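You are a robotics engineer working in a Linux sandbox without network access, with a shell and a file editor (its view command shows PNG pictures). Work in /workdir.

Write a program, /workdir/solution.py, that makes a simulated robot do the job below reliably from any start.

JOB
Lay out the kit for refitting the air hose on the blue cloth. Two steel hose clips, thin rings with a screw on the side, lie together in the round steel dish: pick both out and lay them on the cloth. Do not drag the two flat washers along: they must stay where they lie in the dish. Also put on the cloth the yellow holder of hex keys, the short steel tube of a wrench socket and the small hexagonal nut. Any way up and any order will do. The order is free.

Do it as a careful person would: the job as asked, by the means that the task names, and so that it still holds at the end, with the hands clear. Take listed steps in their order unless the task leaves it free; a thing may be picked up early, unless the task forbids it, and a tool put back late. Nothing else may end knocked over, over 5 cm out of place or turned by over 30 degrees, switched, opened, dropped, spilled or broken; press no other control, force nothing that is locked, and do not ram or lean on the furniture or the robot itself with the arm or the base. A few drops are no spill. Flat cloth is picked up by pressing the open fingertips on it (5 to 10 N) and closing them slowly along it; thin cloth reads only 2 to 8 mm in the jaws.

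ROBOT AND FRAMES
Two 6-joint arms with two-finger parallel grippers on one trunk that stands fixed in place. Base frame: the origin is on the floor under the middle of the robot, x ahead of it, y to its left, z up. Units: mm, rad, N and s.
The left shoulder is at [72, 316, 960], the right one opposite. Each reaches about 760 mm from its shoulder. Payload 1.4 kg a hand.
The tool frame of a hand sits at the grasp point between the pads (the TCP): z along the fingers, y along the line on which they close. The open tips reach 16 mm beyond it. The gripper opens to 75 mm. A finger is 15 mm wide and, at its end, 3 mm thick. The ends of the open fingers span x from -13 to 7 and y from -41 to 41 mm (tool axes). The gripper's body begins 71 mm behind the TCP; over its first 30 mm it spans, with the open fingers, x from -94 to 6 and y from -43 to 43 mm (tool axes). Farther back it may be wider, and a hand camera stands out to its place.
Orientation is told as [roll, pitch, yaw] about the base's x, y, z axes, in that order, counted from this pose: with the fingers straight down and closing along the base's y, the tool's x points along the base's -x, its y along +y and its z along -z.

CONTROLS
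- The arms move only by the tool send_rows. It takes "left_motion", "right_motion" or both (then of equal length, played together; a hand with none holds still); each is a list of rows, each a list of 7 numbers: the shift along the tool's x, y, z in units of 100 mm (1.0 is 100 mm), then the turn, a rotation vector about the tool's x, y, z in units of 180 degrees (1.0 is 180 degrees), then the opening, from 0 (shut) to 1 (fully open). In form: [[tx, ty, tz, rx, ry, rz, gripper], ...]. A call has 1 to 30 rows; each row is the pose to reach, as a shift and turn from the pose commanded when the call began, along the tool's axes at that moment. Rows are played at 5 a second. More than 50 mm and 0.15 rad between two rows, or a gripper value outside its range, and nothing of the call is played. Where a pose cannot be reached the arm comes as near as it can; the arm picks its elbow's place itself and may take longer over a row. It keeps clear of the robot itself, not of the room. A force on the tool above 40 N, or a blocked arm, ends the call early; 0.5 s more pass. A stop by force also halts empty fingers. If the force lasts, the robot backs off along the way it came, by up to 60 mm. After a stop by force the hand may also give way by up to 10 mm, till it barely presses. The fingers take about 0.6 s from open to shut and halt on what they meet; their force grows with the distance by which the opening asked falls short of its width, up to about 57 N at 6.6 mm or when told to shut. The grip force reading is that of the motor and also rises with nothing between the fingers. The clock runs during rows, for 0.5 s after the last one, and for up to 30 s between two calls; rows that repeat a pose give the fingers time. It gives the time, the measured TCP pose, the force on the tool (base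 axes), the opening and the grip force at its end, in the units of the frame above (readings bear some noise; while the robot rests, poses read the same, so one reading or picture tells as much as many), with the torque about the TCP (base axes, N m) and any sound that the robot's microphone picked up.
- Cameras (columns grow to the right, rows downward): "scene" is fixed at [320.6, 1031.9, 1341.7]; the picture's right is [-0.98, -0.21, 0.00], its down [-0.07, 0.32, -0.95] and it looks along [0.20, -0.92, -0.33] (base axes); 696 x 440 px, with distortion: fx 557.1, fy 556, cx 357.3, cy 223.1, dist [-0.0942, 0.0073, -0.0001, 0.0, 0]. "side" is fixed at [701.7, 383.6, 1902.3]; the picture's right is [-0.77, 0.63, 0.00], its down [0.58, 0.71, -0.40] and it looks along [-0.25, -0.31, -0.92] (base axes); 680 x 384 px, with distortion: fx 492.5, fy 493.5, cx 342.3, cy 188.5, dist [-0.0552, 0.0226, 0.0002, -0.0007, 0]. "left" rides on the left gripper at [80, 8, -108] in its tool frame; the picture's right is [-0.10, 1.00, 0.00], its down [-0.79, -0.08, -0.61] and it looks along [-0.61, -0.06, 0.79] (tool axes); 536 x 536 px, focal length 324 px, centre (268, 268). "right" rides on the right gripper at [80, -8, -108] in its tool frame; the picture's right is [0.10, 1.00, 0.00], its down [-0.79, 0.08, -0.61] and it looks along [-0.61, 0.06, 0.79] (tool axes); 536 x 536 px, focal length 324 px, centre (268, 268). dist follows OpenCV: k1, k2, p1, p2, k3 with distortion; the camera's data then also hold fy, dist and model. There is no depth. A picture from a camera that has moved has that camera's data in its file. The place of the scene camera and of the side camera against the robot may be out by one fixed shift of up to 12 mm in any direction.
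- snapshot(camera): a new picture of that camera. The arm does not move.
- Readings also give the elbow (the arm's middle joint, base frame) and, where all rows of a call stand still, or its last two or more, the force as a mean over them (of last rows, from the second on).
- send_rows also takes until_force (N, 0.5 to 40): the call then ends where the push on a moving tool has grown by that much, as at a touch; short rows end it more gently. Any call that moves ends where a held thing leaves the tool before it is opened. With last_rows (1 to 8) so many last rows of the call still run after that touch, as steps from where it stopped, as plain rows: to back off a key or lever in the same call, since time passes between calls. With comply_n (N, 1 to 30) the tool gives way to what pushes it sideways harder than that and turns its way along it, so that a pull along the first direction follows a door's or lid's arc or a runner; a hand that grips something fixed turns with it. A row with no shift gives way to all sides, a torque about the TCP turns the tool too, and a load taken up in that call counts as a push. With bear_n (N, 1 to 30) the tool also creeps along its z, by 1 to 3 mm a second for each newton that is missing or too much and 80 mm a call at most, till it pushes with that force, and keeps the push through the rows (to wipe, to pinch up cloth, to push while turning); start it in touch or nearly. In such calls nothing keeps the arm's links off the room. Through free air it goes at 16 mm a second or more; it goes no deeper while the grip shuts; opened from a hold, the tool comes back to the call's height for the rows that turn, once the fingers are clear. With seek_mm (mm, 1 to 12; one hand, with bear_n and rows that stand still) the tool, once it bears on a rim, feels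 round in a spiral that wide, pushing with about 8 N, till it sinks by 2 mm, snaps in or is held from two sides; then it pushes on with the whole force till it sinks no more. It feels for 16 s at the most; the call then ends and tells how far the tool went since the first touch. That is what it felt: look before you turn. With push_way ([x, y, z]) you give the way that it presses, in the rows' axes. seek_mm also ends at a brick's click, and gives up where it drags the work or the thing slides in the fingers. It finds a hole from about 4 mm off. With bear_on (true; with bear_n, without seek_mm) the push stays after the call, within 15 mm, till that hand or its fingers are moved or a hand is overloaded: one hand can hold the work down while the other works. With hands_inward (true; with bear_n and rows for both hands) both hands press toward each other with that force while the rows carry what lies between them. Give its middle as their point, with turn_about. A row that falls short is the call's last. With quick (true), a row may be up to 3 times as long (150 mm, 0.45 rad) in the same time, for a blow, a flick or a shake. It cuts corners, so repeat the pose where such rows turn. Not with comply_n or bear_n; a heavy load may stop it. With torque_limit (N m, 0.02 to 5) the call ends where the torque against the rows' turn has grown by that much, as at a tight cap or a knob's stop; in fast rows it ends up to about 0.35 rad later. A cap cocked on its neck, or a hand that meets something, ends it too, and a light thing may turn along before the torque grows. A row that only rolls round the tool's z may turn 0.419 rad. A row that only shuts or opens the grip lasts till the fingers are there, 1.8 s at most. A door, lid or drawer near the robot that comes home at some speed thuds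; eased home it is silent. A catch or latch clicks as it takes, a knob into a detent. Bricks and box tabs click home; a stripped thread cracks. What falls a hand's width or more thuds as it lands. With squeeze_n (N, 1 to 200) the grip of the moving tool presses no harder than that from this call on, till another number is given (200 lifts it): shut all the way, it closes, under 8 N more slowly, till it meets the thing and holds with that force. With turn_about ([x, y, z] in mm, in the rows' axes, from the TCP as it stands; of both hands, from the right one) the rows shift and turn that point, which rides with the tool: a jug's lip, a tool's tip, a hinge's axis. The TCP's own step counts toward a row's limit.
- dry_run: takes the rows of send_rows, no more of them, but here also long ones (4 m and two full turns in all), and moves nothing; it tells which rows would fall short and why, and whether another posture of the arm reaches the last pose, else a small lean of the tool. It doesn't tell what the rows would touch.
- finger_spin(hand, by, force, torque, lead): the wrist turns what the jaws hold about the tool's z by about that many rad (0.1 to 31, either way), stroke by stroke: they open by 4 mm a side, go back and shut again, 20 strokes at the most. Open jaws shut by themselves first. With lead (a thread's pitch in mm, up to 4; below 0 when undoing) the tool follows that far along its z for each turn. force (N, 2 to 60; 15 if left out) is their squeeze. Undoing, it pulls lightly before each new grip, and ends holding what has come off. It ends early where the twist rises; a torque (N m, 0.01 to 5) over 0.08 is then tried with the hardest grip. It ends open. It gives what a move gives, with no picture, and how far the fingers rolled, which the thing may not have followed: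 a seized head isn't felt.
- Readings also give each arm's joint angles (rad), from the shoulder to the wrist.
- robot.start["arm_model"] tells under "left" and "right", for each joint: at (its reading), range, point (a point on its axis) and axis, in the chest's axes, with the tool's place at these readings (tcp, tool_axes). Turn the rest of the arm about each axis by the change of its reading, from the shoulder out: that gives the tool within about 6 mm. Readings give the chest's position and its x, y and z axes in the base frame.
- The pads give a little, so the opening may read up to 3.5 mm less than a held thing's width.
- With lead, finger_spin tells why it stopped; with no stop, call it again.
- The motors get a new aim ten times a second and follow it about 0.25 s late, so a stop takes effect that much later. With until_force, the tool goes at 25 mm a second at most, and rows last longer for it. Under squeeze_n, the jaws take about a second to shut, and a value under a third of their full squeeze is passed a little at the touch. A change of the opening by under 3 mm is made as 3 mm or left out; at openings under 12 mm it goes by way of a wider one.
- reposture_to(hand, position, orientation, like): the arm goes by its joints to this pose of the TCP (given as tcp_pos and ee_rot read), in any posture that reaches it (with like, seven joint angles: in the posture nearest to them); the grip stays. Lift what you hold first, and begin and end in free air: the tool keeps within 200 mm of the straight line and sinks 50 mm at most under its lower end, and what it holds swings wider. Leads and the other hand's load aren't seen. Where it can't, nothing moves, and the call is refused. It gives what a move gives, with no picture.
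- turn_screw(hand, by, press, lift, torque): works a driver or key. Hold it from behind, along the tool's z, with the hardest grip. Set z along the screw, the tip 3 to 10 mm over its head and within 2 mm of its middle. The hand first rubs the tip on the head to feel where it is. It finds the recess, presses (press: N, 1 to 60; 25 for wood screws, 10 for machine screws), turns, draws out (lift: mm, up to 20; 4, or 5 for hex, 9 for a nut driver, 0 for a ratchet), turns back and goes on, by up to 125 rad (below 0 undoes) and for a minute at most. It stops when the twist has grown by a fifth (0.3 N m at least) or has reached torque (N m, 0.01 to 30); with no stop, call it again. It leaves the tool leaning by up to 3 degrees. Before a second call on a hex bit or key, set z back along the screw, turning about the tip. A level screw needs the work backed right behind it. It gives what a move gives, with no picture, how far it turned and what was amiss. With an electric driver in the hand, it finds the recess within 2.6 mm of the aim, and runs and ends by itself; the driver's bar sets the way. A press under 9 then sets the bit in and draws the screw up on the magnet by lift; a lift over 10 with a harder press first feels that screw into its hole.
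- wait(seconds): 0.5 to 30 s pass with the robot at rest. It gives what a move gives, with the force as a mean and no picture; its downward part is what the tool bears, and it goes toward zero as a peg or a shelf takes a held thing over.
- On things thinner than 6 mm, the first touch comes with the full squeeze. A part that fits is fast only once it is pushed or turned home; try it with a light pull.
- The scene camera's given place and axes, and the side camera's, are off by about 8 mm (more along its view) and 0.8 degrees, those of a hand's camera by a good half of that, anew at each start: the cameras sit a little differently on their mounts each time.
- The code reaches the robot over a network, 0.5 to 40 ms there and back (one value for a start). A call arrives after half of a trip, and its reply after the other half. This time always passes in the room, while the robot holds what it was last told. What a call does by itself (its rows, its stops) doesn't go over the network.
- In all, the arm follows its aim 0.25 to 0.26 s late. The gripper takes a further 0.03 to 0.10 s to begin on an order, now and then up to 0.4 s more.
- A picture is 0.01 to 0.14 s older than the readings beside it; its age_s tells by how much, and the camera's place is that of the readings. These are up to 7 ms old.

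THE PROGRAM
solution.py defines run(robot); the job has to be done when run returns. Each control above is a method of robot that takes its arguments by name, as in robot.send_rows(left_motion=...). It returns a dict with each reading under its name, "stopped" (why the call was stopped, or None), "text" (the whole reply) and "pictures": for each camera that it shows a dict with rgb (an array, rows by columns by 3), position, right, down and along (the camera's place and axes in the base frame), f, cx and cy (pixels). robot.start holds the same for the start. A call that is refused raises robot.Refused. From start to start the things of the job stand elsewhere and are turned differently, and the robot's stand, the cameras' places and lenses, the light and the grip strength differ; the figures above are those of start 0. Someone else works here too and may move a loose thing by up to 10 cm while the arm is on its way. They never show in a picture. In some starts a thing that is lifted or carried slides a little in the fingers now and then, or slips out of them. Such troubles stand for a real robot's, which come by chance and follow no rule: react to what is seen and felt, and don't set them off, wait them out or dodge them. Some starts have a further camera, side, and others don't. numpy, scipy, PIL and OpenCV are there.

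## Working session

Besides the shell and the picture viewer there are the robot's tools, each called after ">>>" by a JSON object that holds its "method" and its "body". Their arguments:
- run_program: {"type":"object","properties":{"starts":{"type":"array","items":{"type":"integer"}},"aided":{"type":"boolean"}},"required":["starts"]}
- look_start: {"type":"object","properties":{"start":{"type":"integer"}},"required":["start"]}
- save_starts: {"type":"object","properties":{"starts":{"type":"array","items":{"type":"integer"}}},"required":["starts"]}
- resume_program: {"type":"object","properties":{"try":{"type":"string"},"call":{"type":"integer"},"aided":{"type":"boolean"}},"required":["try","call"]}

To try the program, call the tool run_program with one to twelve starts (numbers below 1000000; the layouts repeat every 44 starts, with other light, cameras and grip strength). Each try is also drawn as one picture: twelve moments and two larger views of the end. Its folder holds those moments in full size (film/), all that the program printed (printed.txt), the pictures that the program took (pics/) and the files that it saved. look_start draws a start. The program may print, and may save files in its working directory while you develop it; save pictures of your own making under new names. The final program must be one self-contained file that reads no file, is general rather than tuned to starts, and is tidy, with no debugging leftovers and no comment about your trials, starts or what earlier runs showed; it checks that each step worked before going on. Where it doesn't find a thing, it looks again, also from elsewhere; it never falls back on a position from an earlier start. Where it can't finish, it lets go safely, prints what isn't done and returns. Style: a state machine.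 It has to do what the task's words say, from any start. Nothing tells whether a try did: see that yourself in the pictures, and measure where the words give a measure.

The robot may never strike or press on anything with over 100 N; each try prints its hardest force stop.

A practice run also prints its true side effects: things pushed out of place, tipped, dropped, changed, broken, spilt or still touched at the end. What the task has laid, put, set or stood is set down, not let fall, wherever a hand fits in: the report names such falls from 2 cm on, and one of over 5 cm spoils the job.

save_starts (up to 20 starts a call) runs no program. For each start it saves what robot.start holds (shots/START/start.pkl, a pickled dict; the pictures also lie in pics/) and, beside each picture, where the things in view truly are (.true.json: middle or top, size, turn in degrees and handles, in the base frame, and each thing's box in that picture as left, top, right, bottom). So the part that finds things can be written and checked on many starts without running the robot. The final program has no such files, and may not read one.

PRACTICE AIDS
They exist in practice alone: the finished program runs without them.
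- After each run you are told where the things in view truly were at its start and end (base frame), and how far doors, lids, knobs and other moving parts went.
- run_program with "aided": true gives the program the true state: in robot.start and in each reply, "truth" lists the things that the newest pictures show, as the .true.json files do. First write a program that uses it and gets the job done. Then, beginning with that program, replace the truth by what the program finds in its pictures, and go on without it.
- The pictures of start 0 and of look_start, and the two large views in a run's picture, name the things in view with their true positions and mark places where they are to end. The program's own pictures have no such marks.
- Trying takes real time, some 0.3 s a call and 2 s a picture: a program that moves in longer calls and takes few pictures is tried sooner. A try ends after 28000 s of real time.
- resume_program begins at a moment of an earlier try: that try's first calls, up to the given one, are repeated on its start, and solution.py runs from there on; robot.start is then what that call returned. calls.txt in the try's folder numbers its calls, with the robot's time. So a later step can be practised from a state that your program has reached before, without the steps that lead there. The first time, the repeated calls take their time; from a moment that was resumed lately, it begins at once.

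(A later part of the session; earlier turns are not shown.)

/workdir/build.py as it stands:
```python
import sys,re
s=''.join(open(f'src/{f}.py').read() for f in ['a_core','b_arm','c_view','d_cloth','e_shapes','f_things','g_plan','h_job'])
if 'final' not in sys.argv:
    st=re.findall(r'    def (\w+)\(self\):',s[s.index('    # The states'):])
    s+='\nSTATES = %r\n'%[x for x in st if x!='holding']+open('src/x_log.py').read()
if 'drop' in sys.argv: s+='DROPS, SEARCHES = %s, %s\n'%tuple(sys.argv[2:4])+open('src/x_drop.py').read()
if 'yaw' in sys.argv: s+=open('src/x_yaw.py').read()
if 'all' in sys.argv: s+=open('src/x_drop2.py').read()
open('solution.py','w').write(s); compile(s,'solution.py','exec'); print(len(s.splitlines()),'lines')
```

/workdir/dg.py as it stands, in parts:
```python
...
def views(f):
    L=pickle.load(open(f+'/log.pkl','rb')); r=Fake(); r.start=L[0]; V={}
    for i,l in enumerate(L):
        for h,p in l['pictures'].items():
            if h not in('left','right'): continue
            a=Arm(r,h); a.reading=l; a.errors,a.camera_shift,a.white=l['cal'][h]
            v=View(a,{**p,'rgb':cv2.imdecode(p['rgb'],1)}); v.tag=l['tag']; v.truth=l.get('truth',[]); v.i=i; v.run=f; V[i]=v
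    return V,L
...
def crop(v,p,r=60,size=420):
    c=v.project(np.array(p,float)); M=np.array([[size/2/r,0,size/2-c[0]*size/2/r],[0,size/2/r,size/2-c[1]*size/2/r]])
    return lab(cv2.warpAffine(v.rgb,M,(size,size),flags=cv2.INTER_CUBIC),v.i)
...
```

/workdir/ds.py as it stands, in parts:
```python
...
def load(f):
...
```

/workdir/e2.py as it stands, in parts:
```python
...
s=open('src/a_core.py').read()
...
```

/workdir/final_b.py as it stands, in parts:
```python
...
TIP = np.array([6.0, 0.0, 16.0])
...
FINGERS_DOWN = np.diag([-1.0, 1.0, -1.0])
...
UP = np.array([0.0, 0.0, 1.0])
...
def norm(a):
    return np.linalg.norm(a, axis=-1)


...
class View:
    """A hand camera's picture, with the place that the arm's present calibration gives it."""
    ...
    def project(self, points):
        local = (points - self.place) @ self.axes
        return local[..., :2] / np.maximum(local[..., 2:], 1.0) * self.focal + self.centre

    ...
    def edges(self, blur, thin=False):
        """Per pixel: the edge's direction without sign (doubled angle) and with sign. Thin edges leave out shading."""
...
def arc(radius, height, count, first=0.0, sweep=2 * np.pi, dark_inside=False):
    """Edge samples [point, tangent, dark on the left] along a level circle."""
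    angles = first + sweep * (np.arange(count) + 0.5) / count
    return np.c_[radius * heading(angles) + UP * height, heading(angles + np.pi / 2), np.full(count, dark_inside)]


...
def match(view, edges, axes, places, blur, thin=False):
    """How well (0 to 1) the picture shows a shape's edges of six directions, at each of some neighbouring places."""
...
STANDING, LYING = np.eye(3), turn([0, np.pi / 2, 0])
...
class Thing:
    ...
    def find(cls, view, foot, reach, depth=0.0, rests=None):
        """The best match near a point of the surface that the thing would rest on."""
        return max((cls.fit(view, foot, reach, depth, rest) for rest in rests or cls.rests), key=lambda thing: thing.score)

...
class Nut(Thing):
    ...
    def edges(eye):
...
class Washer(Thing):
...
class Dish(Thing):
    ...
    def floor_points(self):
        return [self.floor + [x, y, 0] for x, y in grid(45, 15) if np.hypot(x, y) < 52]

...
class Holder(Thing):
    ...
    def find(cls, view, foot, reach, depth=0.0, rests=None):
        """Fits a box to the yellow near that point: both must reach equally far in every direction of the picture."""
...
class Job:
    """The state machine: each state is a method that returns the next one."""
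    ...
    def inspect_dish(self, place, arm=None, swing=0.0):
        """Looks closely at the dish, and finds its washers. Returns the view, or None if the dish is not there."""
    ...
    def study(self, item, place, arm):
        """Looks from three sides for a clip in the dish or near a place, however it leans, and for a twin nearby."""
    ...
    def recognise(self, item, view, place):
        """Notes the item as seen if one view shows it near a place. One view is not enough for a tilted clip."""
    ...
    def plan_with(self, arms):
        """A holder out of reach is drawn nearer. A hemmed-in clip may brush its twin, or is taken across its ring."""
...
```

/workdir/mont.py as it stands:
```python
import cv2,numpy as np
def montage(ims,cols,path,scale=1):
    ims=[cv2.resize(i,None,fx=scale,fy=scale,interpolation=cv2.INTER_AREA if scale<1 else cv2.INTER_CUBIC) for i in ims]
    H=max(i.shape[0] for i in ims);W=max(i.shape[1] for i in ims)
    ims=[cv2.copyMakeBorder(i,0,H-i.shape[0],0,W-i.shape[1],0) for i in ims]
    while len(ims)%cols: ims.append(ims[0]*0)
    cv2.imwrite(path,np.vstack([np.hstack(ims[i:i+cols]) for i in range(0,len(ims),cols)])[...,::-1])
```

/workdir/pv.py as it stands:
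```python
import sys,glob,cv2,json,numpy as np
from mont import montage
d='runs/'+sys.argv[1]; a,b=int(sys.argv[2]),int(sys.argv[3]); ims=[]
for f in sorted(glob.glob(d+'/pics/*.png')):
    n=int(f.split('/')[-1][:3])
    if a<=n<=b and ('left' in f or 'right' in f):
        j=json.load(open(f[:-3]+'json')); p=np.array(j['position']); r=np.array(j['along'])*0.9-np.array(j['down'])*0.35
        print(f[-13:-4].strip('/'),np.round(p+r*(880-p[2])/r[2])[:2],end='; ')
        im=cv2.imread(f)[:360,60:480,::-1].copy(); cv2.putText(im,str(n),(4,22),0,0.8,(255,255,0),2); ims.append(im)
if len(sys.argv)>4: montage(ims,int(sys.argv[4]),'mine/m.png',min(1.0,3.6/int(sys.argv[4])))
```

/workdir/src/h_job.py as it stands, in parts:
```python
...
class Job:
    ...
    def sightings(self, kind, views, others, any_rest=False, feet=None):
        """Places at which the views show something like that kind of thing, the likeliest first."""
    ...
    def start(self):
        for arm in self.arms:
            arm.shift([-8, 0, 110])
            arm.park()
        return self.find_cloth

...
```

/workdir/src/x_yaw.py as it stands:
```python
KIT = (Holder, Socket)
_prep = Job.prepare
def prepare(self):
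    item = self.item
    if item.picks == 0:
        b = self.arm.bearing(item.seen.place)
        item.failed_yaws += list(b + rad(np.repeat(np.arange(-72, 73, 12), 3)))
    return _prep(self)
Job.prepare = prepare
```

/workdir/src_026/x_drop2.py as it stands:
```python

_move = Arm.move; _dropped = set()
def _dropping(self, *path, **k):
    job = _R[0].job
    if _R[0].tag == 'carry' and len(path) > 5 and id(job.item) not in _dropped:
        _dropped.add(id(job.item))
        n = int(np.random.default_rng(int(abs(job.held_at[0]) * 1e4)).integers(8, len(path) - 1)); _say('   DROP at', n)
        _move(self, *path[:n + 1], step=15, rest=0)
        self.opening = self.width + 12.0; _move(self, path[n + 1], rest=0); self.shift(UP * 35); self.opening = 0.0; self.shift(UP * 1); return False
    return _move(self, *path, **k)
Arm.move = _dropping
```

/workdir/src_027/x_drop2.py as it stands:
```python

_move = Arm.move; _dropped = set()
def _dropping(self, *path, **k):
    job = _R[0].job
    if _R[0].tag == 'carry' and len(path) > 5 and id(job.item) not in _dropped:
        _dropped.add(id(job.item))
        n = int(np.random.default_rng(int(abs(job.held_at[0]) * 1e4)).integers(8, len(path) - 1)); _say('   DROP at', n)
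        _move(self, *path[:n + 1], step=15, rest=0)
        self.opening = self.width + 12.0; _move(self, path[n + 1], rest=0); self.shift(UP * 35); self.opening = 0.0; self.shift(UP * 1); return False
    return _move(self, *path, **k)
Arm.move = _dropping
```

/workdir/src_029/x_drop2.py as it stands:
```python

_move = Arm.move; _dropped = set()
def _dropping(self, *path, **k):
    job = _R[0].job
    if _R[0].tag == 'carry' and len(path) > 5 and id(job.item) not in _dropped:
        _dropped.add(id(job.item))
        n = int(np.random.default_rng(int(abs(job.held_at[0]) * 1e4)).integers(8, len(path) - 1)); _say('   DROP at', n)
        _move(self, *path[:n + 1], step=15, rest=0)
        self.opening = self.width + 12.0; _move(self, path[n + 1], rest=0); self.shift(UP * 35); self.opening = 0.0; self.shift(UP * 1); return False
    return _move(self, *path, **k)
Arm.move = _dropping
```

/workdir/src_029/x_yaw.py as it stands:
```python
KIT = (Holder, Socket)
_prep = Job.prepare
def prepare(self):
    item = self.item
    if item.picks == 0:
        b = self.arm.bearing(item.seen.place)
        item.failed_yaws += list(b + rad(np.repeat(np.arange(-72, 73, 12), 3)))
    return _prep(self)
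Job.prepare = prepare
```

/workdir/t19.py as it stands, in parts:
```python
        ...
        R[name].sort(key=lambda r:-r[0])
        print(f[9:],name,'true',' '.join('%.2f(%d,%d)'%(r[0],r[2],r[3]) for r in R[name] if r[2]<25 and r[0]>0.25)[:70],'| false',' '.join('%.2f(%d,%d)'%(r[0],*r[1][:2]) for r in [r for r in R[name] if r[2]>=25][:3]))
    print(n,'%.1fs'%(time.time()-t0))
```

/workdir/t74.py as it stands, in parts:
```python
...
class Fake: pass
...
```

View /workdir/mine/m.png

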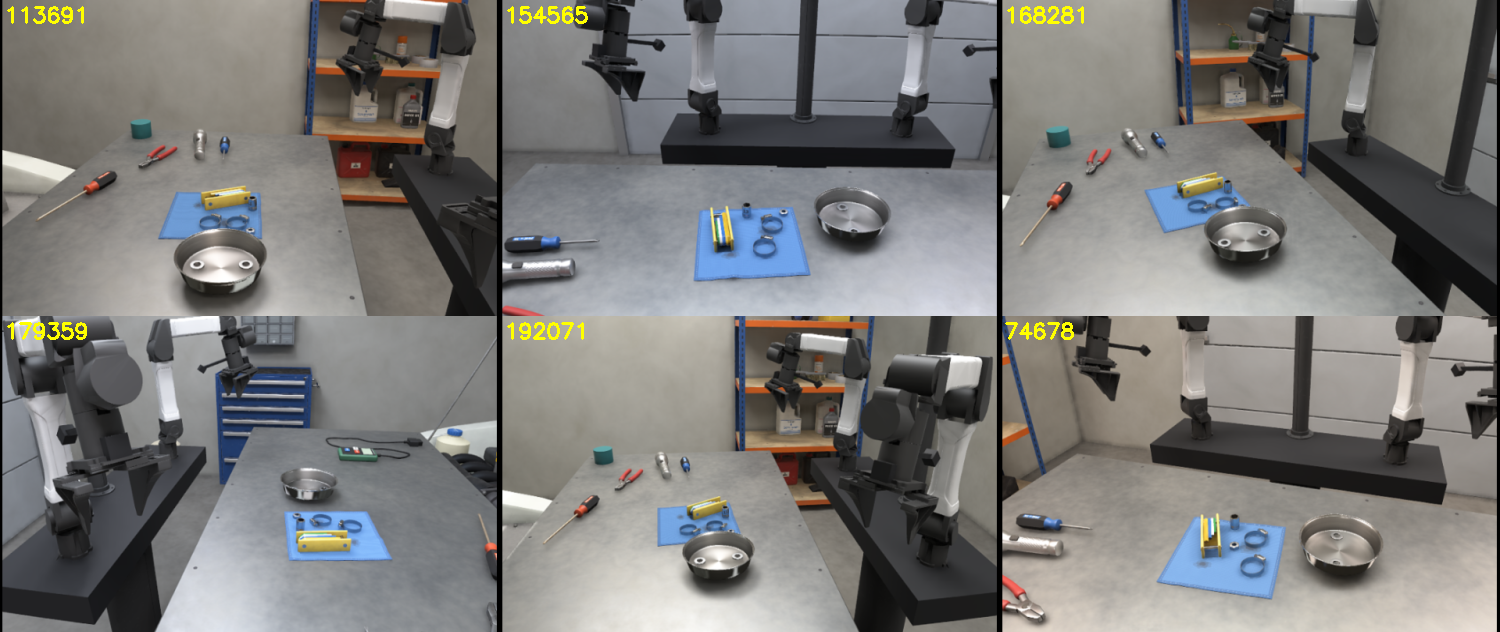

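```bash
cd /workdir && cat > cyc.py <<'E'
import sys,glob,re,json,numpy as np
# per pick cycle: call numbers, where the last picture before it pointed, and durations of the calls after the descent
for a in sys.argv[1:]:
  for d in sorted(glob.glob('runs/'+a)):
    C=[l.split() for l in open(d+'/calls.txt')]; t=[0]+[float(c[1]) for c in C]
    k=''.join('s' if c[3]=='snapshot' else '.' if t[i+1]-t[i]<0.95 else 'm' for i,c in enumerate(C))
    print(d[5:])
    for m in re.finditer(r's(\.{5,})([m.]*?)(?=ms)',k):
        n=m.start()+1; f=glob.glob(d+'/pics/%03d_*.json'%n)[0]; j=json.load(open(f)); p=np.array(j['position']); r=np.array(j['along'])*0.9-np.array(j['down'])*0.42
        tail=re.sub(r'\.{3,}',lambda x:'F%d'%len(x.group()),m.group(2))
        print('  ',n,f.split('_')[-1][0],np.round(p+r*(890-p[2])/r[2])[:2],tail,[round(t[i+1]-t[i],1) for i in range(m.start(2),m.end(2)) if k[i]=='m'])
E
python3 cyc.py 033_start179359 033_start168281 033_start113691 033_start74678
```

```text
033_start179359Traceback (most recent call last):
  File "/workdir/cyc.py", line 9, in <module>
    n=m.start()+1; f=glob.glob(d+'/pics/%03d_*.json'%n)[0]; j=json.load(open(f)); p=np.array(j['position']); r=np.array(j['along'])*0.9-np.array(j['down'])*0.42
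                     ~~~~~~~~~~~~~~~~~~~~~~~~~~~~~~~~~~^^^
IndexError: list index out of range
```

```bash
cd /workdir && ls runs/033_start179359/pics | grep png | tr '\n' ' ' | cut -c1-900; echo; grep snapshot runs/033_start179359/calls.txt | cut -d' ' -f1 | tr '\n' ' '
```

```text
000_left.png 000_right.png 000_scene.png 000_side.png 007_left.png 010_left.png 012_left.png 014_left.png 017_left.png 019_left.png 023_right.png 025_right.png 027_right.png 030_right.png 032_right.png 035_right.png 037_right.png 040_right.png 044_left.png 046_left.png 049_left.png 053_right.png 056_right.png 058_right.png 061_right.png 065_left.png 069_right.png 072_right.png 074_right.png 115_right.png 117_right.png 120_right.png 122_right.png 124_right.png 170_right.png 172_right.png 174_right.png 176_right.png 178_right.png 205_right.png 207_right.png 209_right.png 211_right.png 214_right.png 216_right.png 218_right.png 220_right.png 223_right.png 263_right.png 265_right.png 268_right.png 270_right.png 272_right.png 290_right.png 331_right.png 333_right.png 335_right.png 337_right.png 339_right.png 379_right.png 381_right.png 385_left.png 387_left.png 389_left.png 

6 8 10 12 14 16 19 21 23 25 27 29 31 33 36 38 40 43 45 47 49 52 55 57 59 94 96 98 100 102 143 145 147 149 151 175 177 179 181 183 185 187 189 191 229 231 233 235 237 254 293 295 297 299 301 339 341 344 346 348 
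```

```bash
cd /workdir && sed -i "s|n=m.start()+1; f=glob.glob(d+'/pics/%03d_\*.json'%n)\[0\];|f=[x for x in sorted(glob.glob(d+'/pics/*.json')) if '/000_' not in x][k[:m.start()].count('s')]; n=f.split('/')[-1][:3];|" cyc.py && python3 cyc.py 033_start179359 033_start168281 033_start113691 033_start74678
```

```text
033_start179359
   074 r [ 441. -431.] mmmmF12mmm [3.5, 1.6, 1.9, 4.4, 2.4, 2.4, 1.3]
   124 r [544. -44.] mmmmF19mmm [2.2, 1.5, 1.8, 5.0, 1.6, 2.2, 1.1]
   178 r [571.  10.] mmmmmm [2.2, 1.5, 2.5, 1.5, 2.2, 1.4]
   223 r [551.  -2.] mmmmF16mmm [2.2, 1.6, 1.7, 5.0, 1.6, 2.1, 1.2]
   272 r [ 363. -197.] m [2.0]
   290 r [ 357. -200.] mmmmF14mmm [3.3, 1.6, 2.2, 4.3, 2.0, 2.2, 1.1]
   339 r [399.  -2.] mmmmF13mmm [3.3, 1.5, 2.2, 4.4, 2.0, 2.2, 1.1]
033_start168281
   073 r [ 475. -320.] mmmmF13mmm [3.3, 1.6, 1.9, 4.5, 1.9, 2.1, 1.2]
   126 l [542.  63.] mmmmF16mmmm [2.1, 1.6, 1.9, 4.8, 1.5, 2.1, 1.2, 4.7]
   183 l [545. 104.] mmmmF13mmmm [2.3, 1.6, 1.7, 4.8, 1.5, 2.2, 1.3, 4.3]
   232 r [484. -25.] mmmmF15mmm [2.3, 1.5, 1.8, 4.4, 1.6, 2.1, 1.1]
   288 r [389.  28.] mmmmF16mmm [3.6, 1.5, 2.1, 4.4, 1.5, 2.1, 1.4]
   340 l [455. 243.] mmmmF18mmmm [3.4, 1.5, 1.9, 4.4, 1.5, 2.2, 1.1, 3.8]
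   396 l [388.  84.] mmmmF16mmmm [3.3, 1.5, 2.2, 4.4, 1.5, 2.1, 1.4, 4.3]
033_start113691
   094 r [ 713. -184.] mmmmF8mmmm [3.4, 1.5, 1.9, 4.4, 1.6, 2.1, 1.3, 4.6]
   142 l [588. 280.] mmmmmF17mmm [6.3, 1.5, 2.0, 6.8, 1.5, 1.5, 2.1, 1.1]
   193 l [440.  95.] mmmmF16mmm [2.1, 1.5, 1.8, 4.4, 1.6, 2.1, 1.3]
   273 l [465.  55.] mmmmF16mmm [2.3, 1.6, 1.9, 4.4, 1.5, 2.1, 1.4]
   324 l [440. 179.] mmmmF18mmm [3.4, 1.5, 1.9, 4.4, 1.5, 2.2, 1.3]
   377 l [398. 233.] mmmmF14mmm [3.4, 1.5, 1.9, 4.4, 1.5, 2.2, 1.3]
033_start74678
   115 r [ 597. -165.] mmmmF15mmm [3.1, 1.5, 1.9, 4.4, 1.5, 2.2, 1.3]
   167 l [540. 161.] mmmmF11mmm [2.1, 1.5, 1.9, 4.8, 2.0, 2.1, 1.3]
   216 l [549. 204.] mmmmF12mmm [2.3, 1.5, 1.9, 4.9, 1.3, 2.1, 1.3]
   274 l [367. -63.] mmmmF17mmm [3.3, 1.6, 2.1, 4.4, 2.4, 2.1, 1.2]
   325 l [457.  84.] mmmmF16mmm [3.3, 1.5, 2.2, 4.3, 1.5, 2.1, 1.1]
```

```bash
cd /workdir && python3 pv.py 033_start113691 76 275 8
```

```text
078_right [ 729. -180.]; 080_right [ 737. -178.]; 082_right [ 774. -173.]; 087_right [ 724. -177.]; 089_right [ 729. -179.]; 092_right [ 746. -182.]; 094_right [ 767. -176.]; 128_left [650.  51.]; 130_left [632.   2.]; 132_left [622. 226.]; 134_left [612. 264.]; 137_left [622. 245.]; 140_left [637. 271.]; 142_left [613. 276.]; 184_left [645.  48.]; 186_left [449.  57.]; 189_left [449.  60.]; 191_left [476.  64.]; 193_left [461.  79.]; 236_left [637.  59.]; 238_left [601.  95.]; 240_left [624. 226.]; 242_left [611. 263.]; 244_left [619. 246.]; 247_left [626. 225.]; 249_left [612. 265.]; 251_left [621. 246.]; 253_left [619. 225.]; 256_left [622. 227.]; 258_left [612. 264.]; 260_left [620. 245.]; 262_left [632. 198.]; 264_left [613. 231.]; 267_left [463.  29.]; 269_left [454.  24.]; 271_left [496.   2.]; 273_left [487.  22.]; 
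```

View /workdir/mine/m.png

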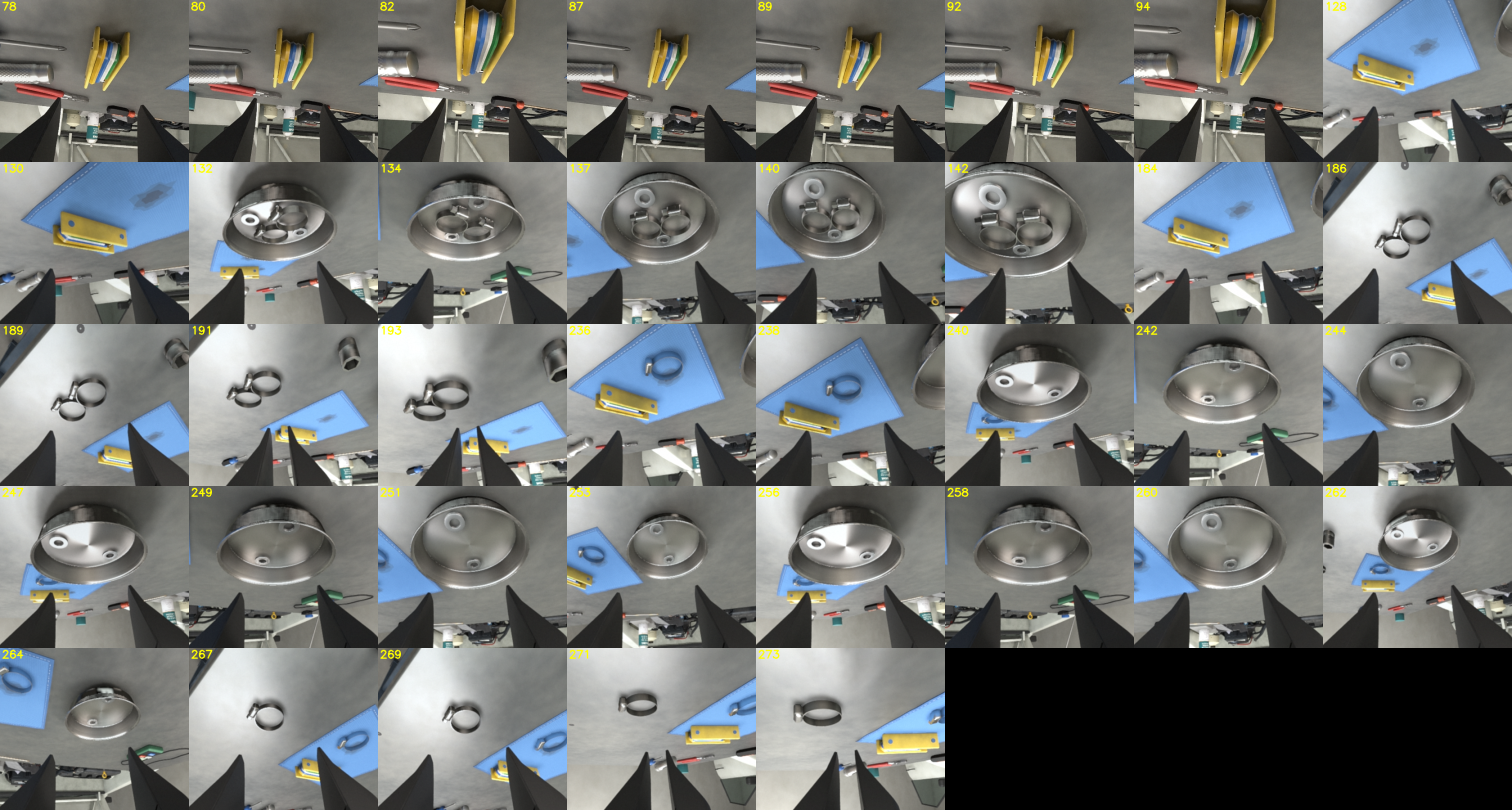

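```bash
cd /workdir && python3 build.py
```

```text
1660 lines
```

>>> {"method": "run_program", "body": {"starts": [113691], "aided": true}}

```text
start 113691: the program ran to its end; ended at 598 s after 454 calls; force stops 0; side effects: none; picture: runs/034_start113691/film.png
truly, at the start (base frame, mm): hose clip middle [600.0, 230.0, 900.0], turned -90.0 degrees; shop cloth middle [650.0, 50.0, 881.0], its own corners [[541.0, 138.0, 881.0], [563.0, -59.0, 881.0], [760.0, -39.0, 883.0], [739.0, 160.0, 881.0]], 100% lying open; hose clip middle [600.0, 272.0, 900.0], turned -90.0 degrees; nut middle [416.0, 217.0, 884.0], turned 98.0 degrees; socket middle [465.0, 160.0, 894.0], turned 147.0 degrees; hex key set middle [702.0, -183.0, 894.0], turned 4.0 degrees; washer middle [640.0, 250.0, 895.0], turned -90.0 degrees; washer middle [560.0, 240.0, 895.0], turned -90.0 degrees; steel parts dish middle [600.0, 250.0, 901.0], turned -90.0 degrees; cross-head screwdriver middle [692.0, -318.0, 893.0], turned -82.0 degrees; lid middle [580.0, -270.0, 537.0], turned -80.0 degrees
truly, at the end (base frame, mm): hose clip middle [594.0, 102.0, 887.0], turned -109.0 degrees; shop cloth middle [651.0, 50.0, 881.0], its own corners [[544.0, 138.0, 881.0], [563.0, -59.0, 881.0], [760.0, -38.0, 883.0], [740.0, 159.0, 881.0]], 100% lying open; hose clip middle [599.0, 54.0, 887.0], turned -113.0 degrees; nut middle [677.0, 92.0, 885.0], turned 161.0 degrees; socket middle [643.0, 101.0, 895.0], turned 150.0 degrees; hex key set middle [629.0, 0.0, 895.0], turned 26.0 degrees; washer middle [640.0, 250.0, 895.0], turned -90.0 degrees; washer middle [560.0, 240.0, 895.0], turned -90.0 degrees; steel parts dish middle [600.0, 250.0, 901.0], turned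 -90.0 degrees
truly, parts that move: data key slides from 0 (shut) to 2 (open) mm: -0 at the start, -0 to -0 on the way, -0 at the end; erase key slides from 0 (shut) to 2 (open) mm: -0 at the start, -0 to -0 on the way, -0 at the end; read key slides from 0 (shut) to 2 (open) mm: -0 at the start, -0 to -0 on the way, -0 at the end
Not done: a hexagonal nut was not found.
```

```bash
cd /workdir && python3 build.py final && cmp solution.py final_b.py; python3 tr.py '034_*' '0[12]*_start25' '0[12]*_start69'; grep -E "Clip|leaning|plan " runs/034_start113691/trace.txt | grep -v -E "==|track" | head -40 | cut -c1-170
```

```text
1585 lines
034_start113691 FIND_CLOTH[4] c(653,49) FIND_DISH[38] 
  Holder/r[53] p11.7 d f1 w35.6 f1 c(654,49) 
  Clip/l[98] p7.3 d f-1 w3.2 f-0 c(654,49) 
  Clip/l[145] p11.6 d f-1 w2.9 f-0 c(655,51) 
  Socket/l[194] p9.4 d f-0 w17.5 f-1 c(655,50) 
  Nut/l[243] p10.7RELAY d f-3 w15.1 f-1 c(656,50) 
  Nut/l[291] p17.6 d f-3 w15.1 f2 c(656,49) rec-Nu.37[341] rec-Nu.24[349] rec-Nu.01[351] rec-Nu.44[353] rec-Nu.17[380] rec-Nu.19[383] rec-Nu.13[385] rec-Nu.39[413] rec-Nu0.01[415] rec-Nu0.00[417] rec-Nu.18[445] rec-Nu.08[448] rec-Nu.06[451] 
  fin[451] t=589.6
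012_start25 FIND_CLOTH[4] c(602,-103) FIND_DISH[38] rec-So.40[49] rec-So.31[52] rec-So.25[55] rec-So.36[83] rec-So.27[86] rec-So.19[89] rec-So.42[117] rec-So.25[120] rec-So.35[122] rec-So.35[149] rec-So.42[151] rec-So.39[153] rec-So.37[181] rec-So.27[184] rec-So.19[187] 
  Holder/r[191] p2.7 d f0 w35.5 f1 c(603,-102) 
  Clip/l[232] p9.9 d f-0 w3.4 STOP: the held thing left the too[257] PUT_BACK[257] f-1 c(605,-100) rec-Cl.09[279] rec-Cl.17[285] rec-Cl.38[287] rec-Cl.14[289] rec-Cl.08[297] rec-Cl.35[299] rec-Cl.26[301] rec-Cl.34[330] 
  Clip/l[333] p8.6 d f-2 w1.9 f-2 c(606,-101) 
  Nut/l[380] p11.7 d f-5 d f-0 w15.0 f-1 c(599,-106) 
  fin[445] t=613.2
013_start25 FIND_CLOTH[4] c(603,-103) FIND_DISH[38] 
  Holder/r[53] p2.8 d f-0 w35.5 f-0 c(605,-102) 
  Clip/l[98] p12.2 d f-1 w3.2 f1 c(605,-102) 
  Clip/l[144] p12.4RELAY d f-2 w3.4 f-3 c(605,-102) 
  Clip/r[192] p5.8 d f-2 w0.6 f-1 c(606,-104) 
  Socket/r[241] p3.9 d f-0 w16.2 f-1 c(604,-101) 
  Nut/l[291] p10.9RELAY d f-4 w15.0 f-3 c(604,-101) 
  Nut/r[343] p10.4 d f-3 w15.2 f1 c(607,-103) 
  fin[392] t=467.8
025_start25 FIND_CLOTH[4] c(602,-103) FIND_DISH[38] 
  Holder/r[53] p2.8 d f-0 w35.5 DROP[77] STOP: the held thing left the too[78] PUT_BACK[81] c(603,-102) 
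  Holder/r[88] p2.5 d f-1 w35.5 f-0 c(606,-102) 
  Clip/l[136] p12.3 d f-1 w2.6 DROP[161] PUT_BACK[165] c(606,-102) 
  Clip/r[173] p2.1 d f-3 w0.0 PUT_BACK[196] c(606,-102) 
  Clip/r[203] p2.4 d f5 d f-5 w0.6 f1 c(606,-102) 
  Clip/l[263] p13.6RELAY d f-1 w3.2 DROP[286] PUT_BACK[290] c(606,-102) LEAN.59t0[303] 
  Clip/r[304] LEAN.59t0[314] p15.4 tra-Cl.12[316] RETREAT[316] LEAN.56t0[325] 
  Clip/r[326] LEAN.59t0[336] p16.5 d f0 w2.4 f3 c(608,-104) 
  Socket/r[375] p9.2 d f-1 w16.2 DROP[400] PUT_BACK[404] c(608,-104) rec-So0.02[411] 
  Socket/r[415] p11.8 d f-0 w27.4 f-2 c(607,-104) rec-So.04[466] rec-So.18[474] rec-So.11[476] rec-So.09[478] rec-So.13[507] rec-So.16[510] rec-So.09[513] rec-So.19[540] rec-So.11[542] rec-So0.02[545] rec-So.19[572] rec-So.06[574] rec-So.08[576] 
  Nut/l[577] p10.9RELAY d f-4 w15.0 DROP[603] PUT_BACK[607] c(607,-104) 
  Nut/r[617] p8.4 d f-4 w15.0 f14 f14 c(607,-104) rec-Nu.07[663] 
  Nut/r[667] p6.0 d f-2 w15.0 f-1 c(611,-103) 
  fin[714] t=957.7
[40]    sightings Clip s0.49 [604.7 274.8 895. ] y0; Clip s0.48 [604.9 232.4 895. ] y0
[46]    recognise True Clip s0.48 [604.  231.1 895.2] y180
[48]    recognise True Clip s0.52 [604.8 273.  895.2] y180
[55]    plan 11.7  out [0. 0. 0.] grip [-10.  -1.   0.] [365.6  50.    0. ] spot [628.6  -3.8 882.   27.5  50.    0. ]
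[100]    recognise True Clip s0.45 [605.1 233.4 895.2] y180
[100]    plan 7.3  out [ 0.4 -2.5  0. ] grip [ -2.9 -21.3   0. ] [350.  35.   0.] spot [589.7  82.2 882.  -22.4  35.    0. ]
[145]    recognise True Clip s0.61 [597.7 103.3 882. ] y160
[147]    recognise True Clip s0.51 [604.9 275.2 895.5] y180
[147]    plan 11.6  out [-1.6  1.9  0. ] grip [ -1.6 -17.2   0. ] [ 0. 41.  0.] spot [595.2  32.4 882.  -26.6  41.    0. ]
[192]    recognise True Clip s0.52 [598.8 101.6 882. ] y160
[194]    recognise True Clip s0.65 [603.7  51.3 882. ] y160
[196]    plan 9.4  out [ 0. -0.  0.] grip [0. 0. 0.] [340.  44.   0.] spot [649.4 100.4 882.  -18.7  44.    0. ]
[241]    recognise True Clip s0.52 [600.4 101.3 882. ] y160
[241]    recognise True Clip s0.60 [605.   52.8 882. ] y160
[245]    plan 10.7 RELAY out [-0.  0.  0.] grip [0. 0. 0.] [340.  20.   0.] spot [380.   60.  882.    8.1  20.    0. ]
[289]    recognise True Clip s0.49 [600.7 101.2 882. ] y160
[289]    recognise True Clip s0.62 [605.5  53.  882. ] y160
[293]    plan 17.6  out [0. 0. 0.] grip [0. 0. 0.] [310.  50.   0.] spot [681.4  92.8 882.  -18.4  50.    0. ]
[339]    recognise True Clip s0.50 [600.9 100.  882. ] y160
[339]    recognise True Clip s0.61 [605.7  51.5 882. ] y160
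```

```bash
cd /workdir && cmp solution.py final_b.py; python3 pv.py 033_start113691 45 77; echo; cat > t76.py <<'E'
from dg import *
import json
V,L=views('runs/034_start113691'); r=Fake(); r.start=L[0]
cal=[l for l in L if l['tag']=='find_dish'][0]['cal']
def view_of(job,n,side='left',d='runs/033_start113691'):
    arm=job.arms[side=='right']; ref=[v for v in V.values() if v.arm.side==side][0]
    j=json.load(open(f'{d}/pics/{n:03d}_{side}.json')); ax=np.array([j[k] for k in('right','down','along')]).T
    tool=Rotation.from_matrix(ax@ref.mount_axes.T).as_matrix(); tip=np.array(j['position'])-tool@ref.mount_place
    arm.reading={**L[0],side+'_ee_rot':Rotation.from_matrix(tool@FINGERS_DOWN).as_euler('xyz'),side+'_tcp_pos':tip-tool@TIP,side+'_grip_width':75}
    return View(arm,{**j,'position':np.array(j['position']),'rgb':cv2.imread(f'{d}/pics/{n:03d}_{side}.png')[:,:,::-1].copy()})
def fresh():
    job=Job(r)
    for a in job.arms: a.errors,a.camera_shift,a.white=cal[a.side]
    job.cloth=np.array([653,49,0.1]); job.arm=job.arms[0]; return job
def show(t): return 'None' if t is None else '%s s%.2f %s yaw%d tilt%d mid%.1f'%(type(t).__name__,t.score,t.place,np.degrees(t.yaw),np.degrees(np.arcsin(t.steepness)),t.rest.middle)
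if __name__=='__main__':
    job=fresh(); Q=[]
    job.look_at=lambda *a,**k: view_of(job,Q.pop(0))
    Q[:]=[137]; job.inspect_dish(np.array([604,252,880.])); print(job.dish.foot,[w.foot for w in job.washers])
    a,b=job.items[1:3]
    for it,y in((a,231),(b,273)):
        print(job.recognise(it,view_of(job,137),np.array([604,y,895.])),show(it.seen))
    Q[:]=[132,134,137]; print(job.study(a,a.seen.foot,job.arm)); print(show(a.seen)); print(show(b.seen))
    for it in(a,b):
        job.item=it; p=job.plan_with([job.arm]); print(type(it.seen).__name__,p and (p.cost,p.grip,p.spot))
E
python3 t76.py
```

```text
047_left [644.  57.]; 050_left [595. 254.]; 054_right [ 713. -192.]; 058_left [616. 253.]; 060_left [616. 251.]; 063_left [621. 225.]; 065_left [611. 266.]; 068_left [619. 247.]; 071_left [464. 163.]; 074_left [411. 220.]; 
[603.  253.5 881.2] [array([560.8, 243.6, 895.2]), array([609.1, 270.9, 895.2])]
True Clip s0.46 [604.8 234.5 901.2] yaw180 tilt0 mid6.0
False None
True
Clip s0.57 [607.2 233.3 899.9] yaw180 tilt0 mid6.0
None
Clip (np.float64(6.570141474978417), Grip(offset=array([ -4.9, -19.9,   0. ]), yaw=np.float64(5.934119456780721), lean=np.float64(0.6108652381980153), roll=0.0), array([589.3,  82.8, 882. ,  -0.4,   0.6,   0. ]))Traceback (most recent call last):
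  File "/workdir/t76.py", line 25, in <module>
    job.item=it; p=job.plan_with([job.arm]); print(type(it.seen).__name__,p and (p.cost,p.grip,p.spot))
                   ~~~~~~~~~~~~~^^^^^^^^^^^
  File "<string>", line 227, in plan_with
  File "<string>", line 224, in planned
  File "<string>", line 118, in best_plan
AttributeError: 'NoneType' object has no attribute 'place'
```

```bash
cd /workdir && cat > t77.py <<'E'
from t76 import *
job=fresh(); ims=[]
for n in (50,58,60,63,65,68,132,134,137):
    v=view_of(job,n); d=Dish.find(v,np.array([604,252,880.]),30,14)
    S=job.sightings(Washer,[v],[],feet=d.floor_points()); C=job.sightings(Clip,[v],[],feet=d.floor_points())
    print(n,'W',' '.join('%.2f(%d,%d)'%(t.score,*(t.place-d.place)[:2]) for t in S[:4]),'| C',' '.join('%.2f(%d,%d)'%(t.score,*(t.place-d.place)[:2]) for t in C[:3]))
    if n in(58,68,137):
        v.i=n; im=crop(v,d.floor,105,460); c=v.project(d.floor)
        for t in S[:2]:
            for q in (v.project(Washer.edges(UP)[:,:3]+t.place)-c)*460/210+230: cv2.circle(im,tuple(int(x) for x in q),1,(255,0,0),-1)
        ims.append(im)
montage(ims,3,'mine/m.png',1.0)
E
python3 t77.py
```

```text
50 W 0.71(-42,-9) 0.43(36,0) 0.33(4,15) 0.25(-40,-32) | C 0.50(1,-19) 0.47(1,22) 0.29(-46,-16)
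58 W 0.74(-42,-9) 0.41(36,0) 0.36(6,17) 0.30(4,-20) | C 0.53(2,22) 0.49(2,-19) 0.29(-42,-19)
60 W 0.73(-41,-9) 0.39(6,16) 0.38(37,0) 0.28(4,-20) | C 0.50(2,-19) 0.49(2,22) 0.26(-42,-19)
63 W 0.92(-39,-10) 0.45(38,0) 0.34(10,-14) 0.24(-26,11) | C 0.52(3,-18) 0.40(4,22) 0.21(-45,-14)
65 W 0.48(37,-1) 0.36(-41,-11) 0.26(19,32) 0.24(-11,8) | C 0.48(1,-21) 0.39(1,19)
68 W 0.70(-42,-9) 0.40(36,0) 0.38(6,17) 0.32(21,27) | C 0.52(1,22) 0.48(1,-19) 0.25(-40,-19)
132 W 0.91(-40,-9) 0.42(38,0) 0.29(9,-14) 0.25(2,17) | C 0.49(3,-18) 0.42(3,22) 0.20(-46,-14)
134 W 0.41(38,0) 0.38(-39,-9) | C 0.43(2,-20) 0.36(2,20)
137 W 0.72(-42,-9) 0.37(6,17) 0.36(36,0) 0.30(5,-24) | C 0.48(1,22) 0.46(1,-19) 0.22(-41,-19)
```

View /workdir/mine/m.png

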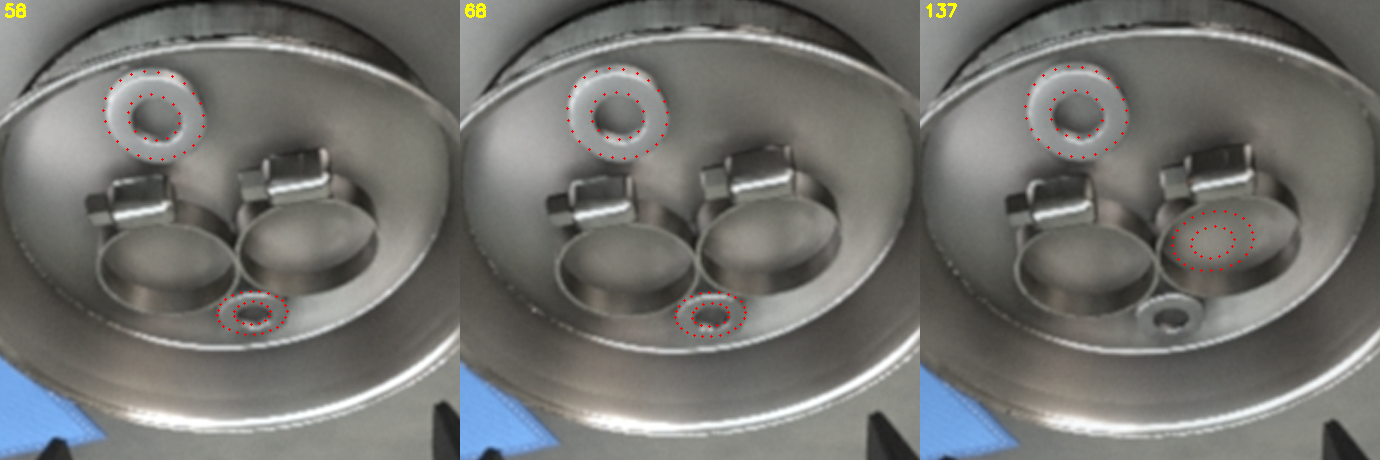

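```bash
cd /workdir && cat > t78.py <<'E'
from dg import *
from multiprocessing import Pool
def one(f):
    V,L=views(f); r=Fake(); r.start=L[0]; job=Job(r); out=[]
    T={t['name']:np.array(t['centre']) for l in L[:45] for t in l.get('truth',[])}; c=T['steel parts dish']; job.cloth=np.r_[T['shop cloth'][:2],0.1]
    vs=[v for v in V.values() if v.tag in('find_dish','search','prepare','finish') and norm(v.place-c)<300 and norm(v.project(c)-[268,150])<70]
    for v in vs[:7]+vs[7:][-1:]:
        d=Dish.find(v,np.r_[c[:2],880.],30,14)
        if d.score<0.36: continue
        for t in job.sightings(Washer,[v],[],feet=d.floor_points())[:5]:
            rel=(t.place-d.place)[:2]; true=min(norm(rel-[40,0]),norm(rel-[-40,-10]))<7
            h=match(v,lambda e:arc(6.2,1.3,14),STANDING,t.place[None],0.7)[0]
            out.append((true,t.score,h.mean(),h.min(),*rel,f[5:],v.i))
    return out
with Pool(4) as p: R=sum(p.map(one,sorted(glob.glob('runs/02[0678]_*')+glob.glob('runs/03[24]_*')+glob.glob('runs/019_*'))),[])
pickle.dump(R,open('mine/wash.pkl','wb'))
A=np.array([r[:6] for r in R],float); np.set_printoptions(precision=2)
for name,s in(('score',A[:,1]),('hole mean',A[:,2]),('hole min',A[:,3]),('min(score,hole mean)',np.minimum(A[:,1],A[:,2])),('avg',(A[:,1]+A[:,2])/2)):
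    print(name,'true n%d'%(A[:,0]==1).sum(),np.percentile(s[A[:,0]==1],[0,1,5,25,50]),'false n%d'%(A[:,0]==0).sum(),np.percentile(s[A[:,0]==0],[50,90,95,99,100]))
for r in sorted([r for r in R if not r[0]],key=lambda r:-min(r[1],r[2]))[:8]: print(np.array(r[1:6]),r[6:])
E
timeout 575 python3 t78.py
```

```text
score true n420 [0.25 0.3  0.35 0.46 0.54] false n422 [0.27 0.34 0.36 0.39 0.44]
hole mean true n420 [0.46 0.49 0.54 0.62 0.71] false n422 [0.35 0.5  0.55 0.6  0.63]
hole min true n420 [0.37 0.42 0.47 0.55 0.62] false n422 [0.25 0.39 0.45 0.51 0.58]
min(score,hole mean) true n420 [0.25 0.3  0.35 0.46 0.54] false n422 [0.26 0.33 0.35 0.38 0.42]
avg true n420 [0.43 0.46 0.5  0.56 0.61] false n422 [0.31 0.41 0.43 0.46 0.49]
[ 0.42  0.49  0.36  8.06 18.38] ('028_start92', 46)
[  0.44   0.41   0.35 -24.64  39.82] ('034_start113691', 345)
[ 0.39  0.57  0.43 19.68 38.  ] ('028_start89', 99)
[ 0.39  0.52  0.41  7.36 18.21] ('028_start92', 40)
[ 0.38  0.45  0.39  6.06 17.37] ('034_start113691', 46)
[  0.38   0.39   0.15  21.28 -12.32] ('032_start203894', 108)
[ 0.38  0.44  0.28  8.66 18.41] ('028_start92', 48)
[ 0.38  0.37  0.31  9.17 18.2 ] ('026_start70', 164)
```

```bash
cd /workdir && python3 - <<'E'
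s=open('t78.py').read()
s=s.replace("""            h=match(v,lambda e:arc(6.2,1.3,14),STANDING,t.place[None],0.7)[0]
            out.append((true,t.score,h.mean(),h.min(),*rel,f[5:],v.i))""","""            F=[match(v,lambda e:arc(r_,1.3,n_),STANDING,t.place[None],b_,th)[0] for r_,n_ in((11.8,24),(6.2,14)) for b_,th in((0.7,False),(0.7,True),(1.3,True))]
            out.append((true,t.score,np.array(F),rel,f[5:],v.i))""")
s=s[:s.index("A=np.array")]
open('t78.py','w').write(s)
open('t79.py','w').write('''
import pickle,numpy as np,itertools
R=pickle.load(open('mine/wash.pkl','rb')); y=np.array([r[0] for r in R]); S=np.array([r[1] for r in R]); F=np.array([r[2] for r in R]); np.set_printoptions(precision=2,suppress=True)
C={'score':S}
for k,n in enumerate(['o','oT','oT13','h','hT','hT13']): C[n+'_mean']=F[:,k].mean(1); C[n+'_min']=F[:,k].min(1)
D=dict(C)
for a,b in itertools.combinations(C,2): D[a+'+'+b]=(C[a]+C[b])/2; D['min '+a+','+b]=np.minimum(C[a],C[b])
res=[]
for n,s in D.items():
    ts=np.linspace(0,1,201); e=[(s[y]<t).sum()+(s[~y]>=t).sum() for t in ts]; res.append((min(e),-(np.percentile(s[y],2)-np.percentile(s[~y],98)),n,ts[np.argmin(e)],np.percentile(s[y],[0,1,5,50]),np.percentile(s[~y],[50,95,99,100])))
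res.sort(key=lambda r:r[:2])
for r in res[:12]+[r for r in res if r[2] in C]: print(r[0],round(-r[1],2),*r[2:])
''')
E
timeout 575 python3 t78.py && python3 t79.py
```

```text
0 0.1 oT_mean+hT13_mean 0.365 [0.37 0.4  0.45 0.59] [0.22 0.3  0.33 0.36]
1 0.09 oT_mean+h_min 0.365 [0.37 0.41 0.44 0.56] [0.22 0.31 0.34 0.39]
1 0.09 oT13_mean+hT13_mean 0.41500000000000004 [0.43 0.45 0.52 0.68] [0.27 0.36 0.39 0.43]
2 0.11 oT13_mean+h_mean 0.455 [0.46 0.51 0.57 0.69] [0.32 0.41 0.45 0.5 ]
2 0.1 oT_mean+h_mean 0.4 [0.41 0.45 0.49 0.6 ] [0.27 0.34 0.38 0.45]
2 0.06 oT_min+hT13_mean 0.3 [0.3  0.33 0.38 0.53] [0.19 0.25 0.29 0.32]
2 0.06 oT_min+h_min 0.315 [0.32 0.34 0.37 0.5 ] [0.18 0.27 0.3  0.35]
3 0.1 oT13_mean+h_min 0.41000000000000003 [0.4  0.48 0.52 0.65] [0.27 0.37 0.4  0.45]
3 0.08 oT_min+h_mean 0.335 [0.37 0.39 0.42 0.54] [0.24 0.31 0.33 0.41]
3 0.07 oT_mean+hT13_min 0.31 [0.3  0.32 0.38 0.54] [0.16 0.25 0.3  0.31]
3 0.04 score+hT13_mean 0.4 [0.38 0.4  0.45 0.6 ] [0.26 0.35 0.38 0.4 ]
4 0.05 oT13_mean+hT13_min 0.38 [0.36 0.38 0.43 0.63] [0.22 0.31 0.36 0.38]
6 0.05 hT13_mean 0.43 [0.42 0.46 0.5  0.67] [0.24 0.4  0.45 0.48]
19 -0.02 hT13_min 0.335 [0.2  0.3  0.38 0.57] [0.14 0.29 0.38 0.45]
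24 -0.03 oT13_mean 0.46 [0.32 0.38 0.47 0.69] [0.3  0.44 0.48 0.51]
26 -0.04 oT_mean 0.355 [0.22 0.25 0.36 0.5 ] [0.19 0.32 0.36 0.4 ]
30 -0.05 h_min 0.435 [0.37 0.42 0.47 0.62] [0.25 0.45 0.51 0.58]
44 -0.06 score 0.37 [0.25 0.3  0.35 0.54] [0.27 0.36 0.39 0.44]
44 -0.09 hT_mean 0.275 [0.17 0.2  0.25 0.5 ] [0.15 0.27 0.32 0.39]
46 -0.07 h_mean 0.535 [0.46 0.49 0.54 0.71] [0.35 0.55 0.6  0.63]
56 -0.11 hT_min 0.215 [0.05 0.09 0.15 0.41] [0.07 0.2  0.27 0.36]
69 -0.1 oT_min 0.23500000000000001 [0.07 0.15 0.19 0.39] [0.11 0.25 0.28 0.33]
98 -0.23 oT13_min 0.35000000000000003 [0.08 0.14 0.22 0.58] [0.2  0.36 0.41 0.43]
108 -0.15 o_mean 0.46 [0.23 0.33 0.39 0.58] [0.36 0.48 0.52 0.55]
163 -0.26 o_min 0.385 [0.05 0.11 0.18 0.46] [0.25 0.38 0.43 0.47]
```

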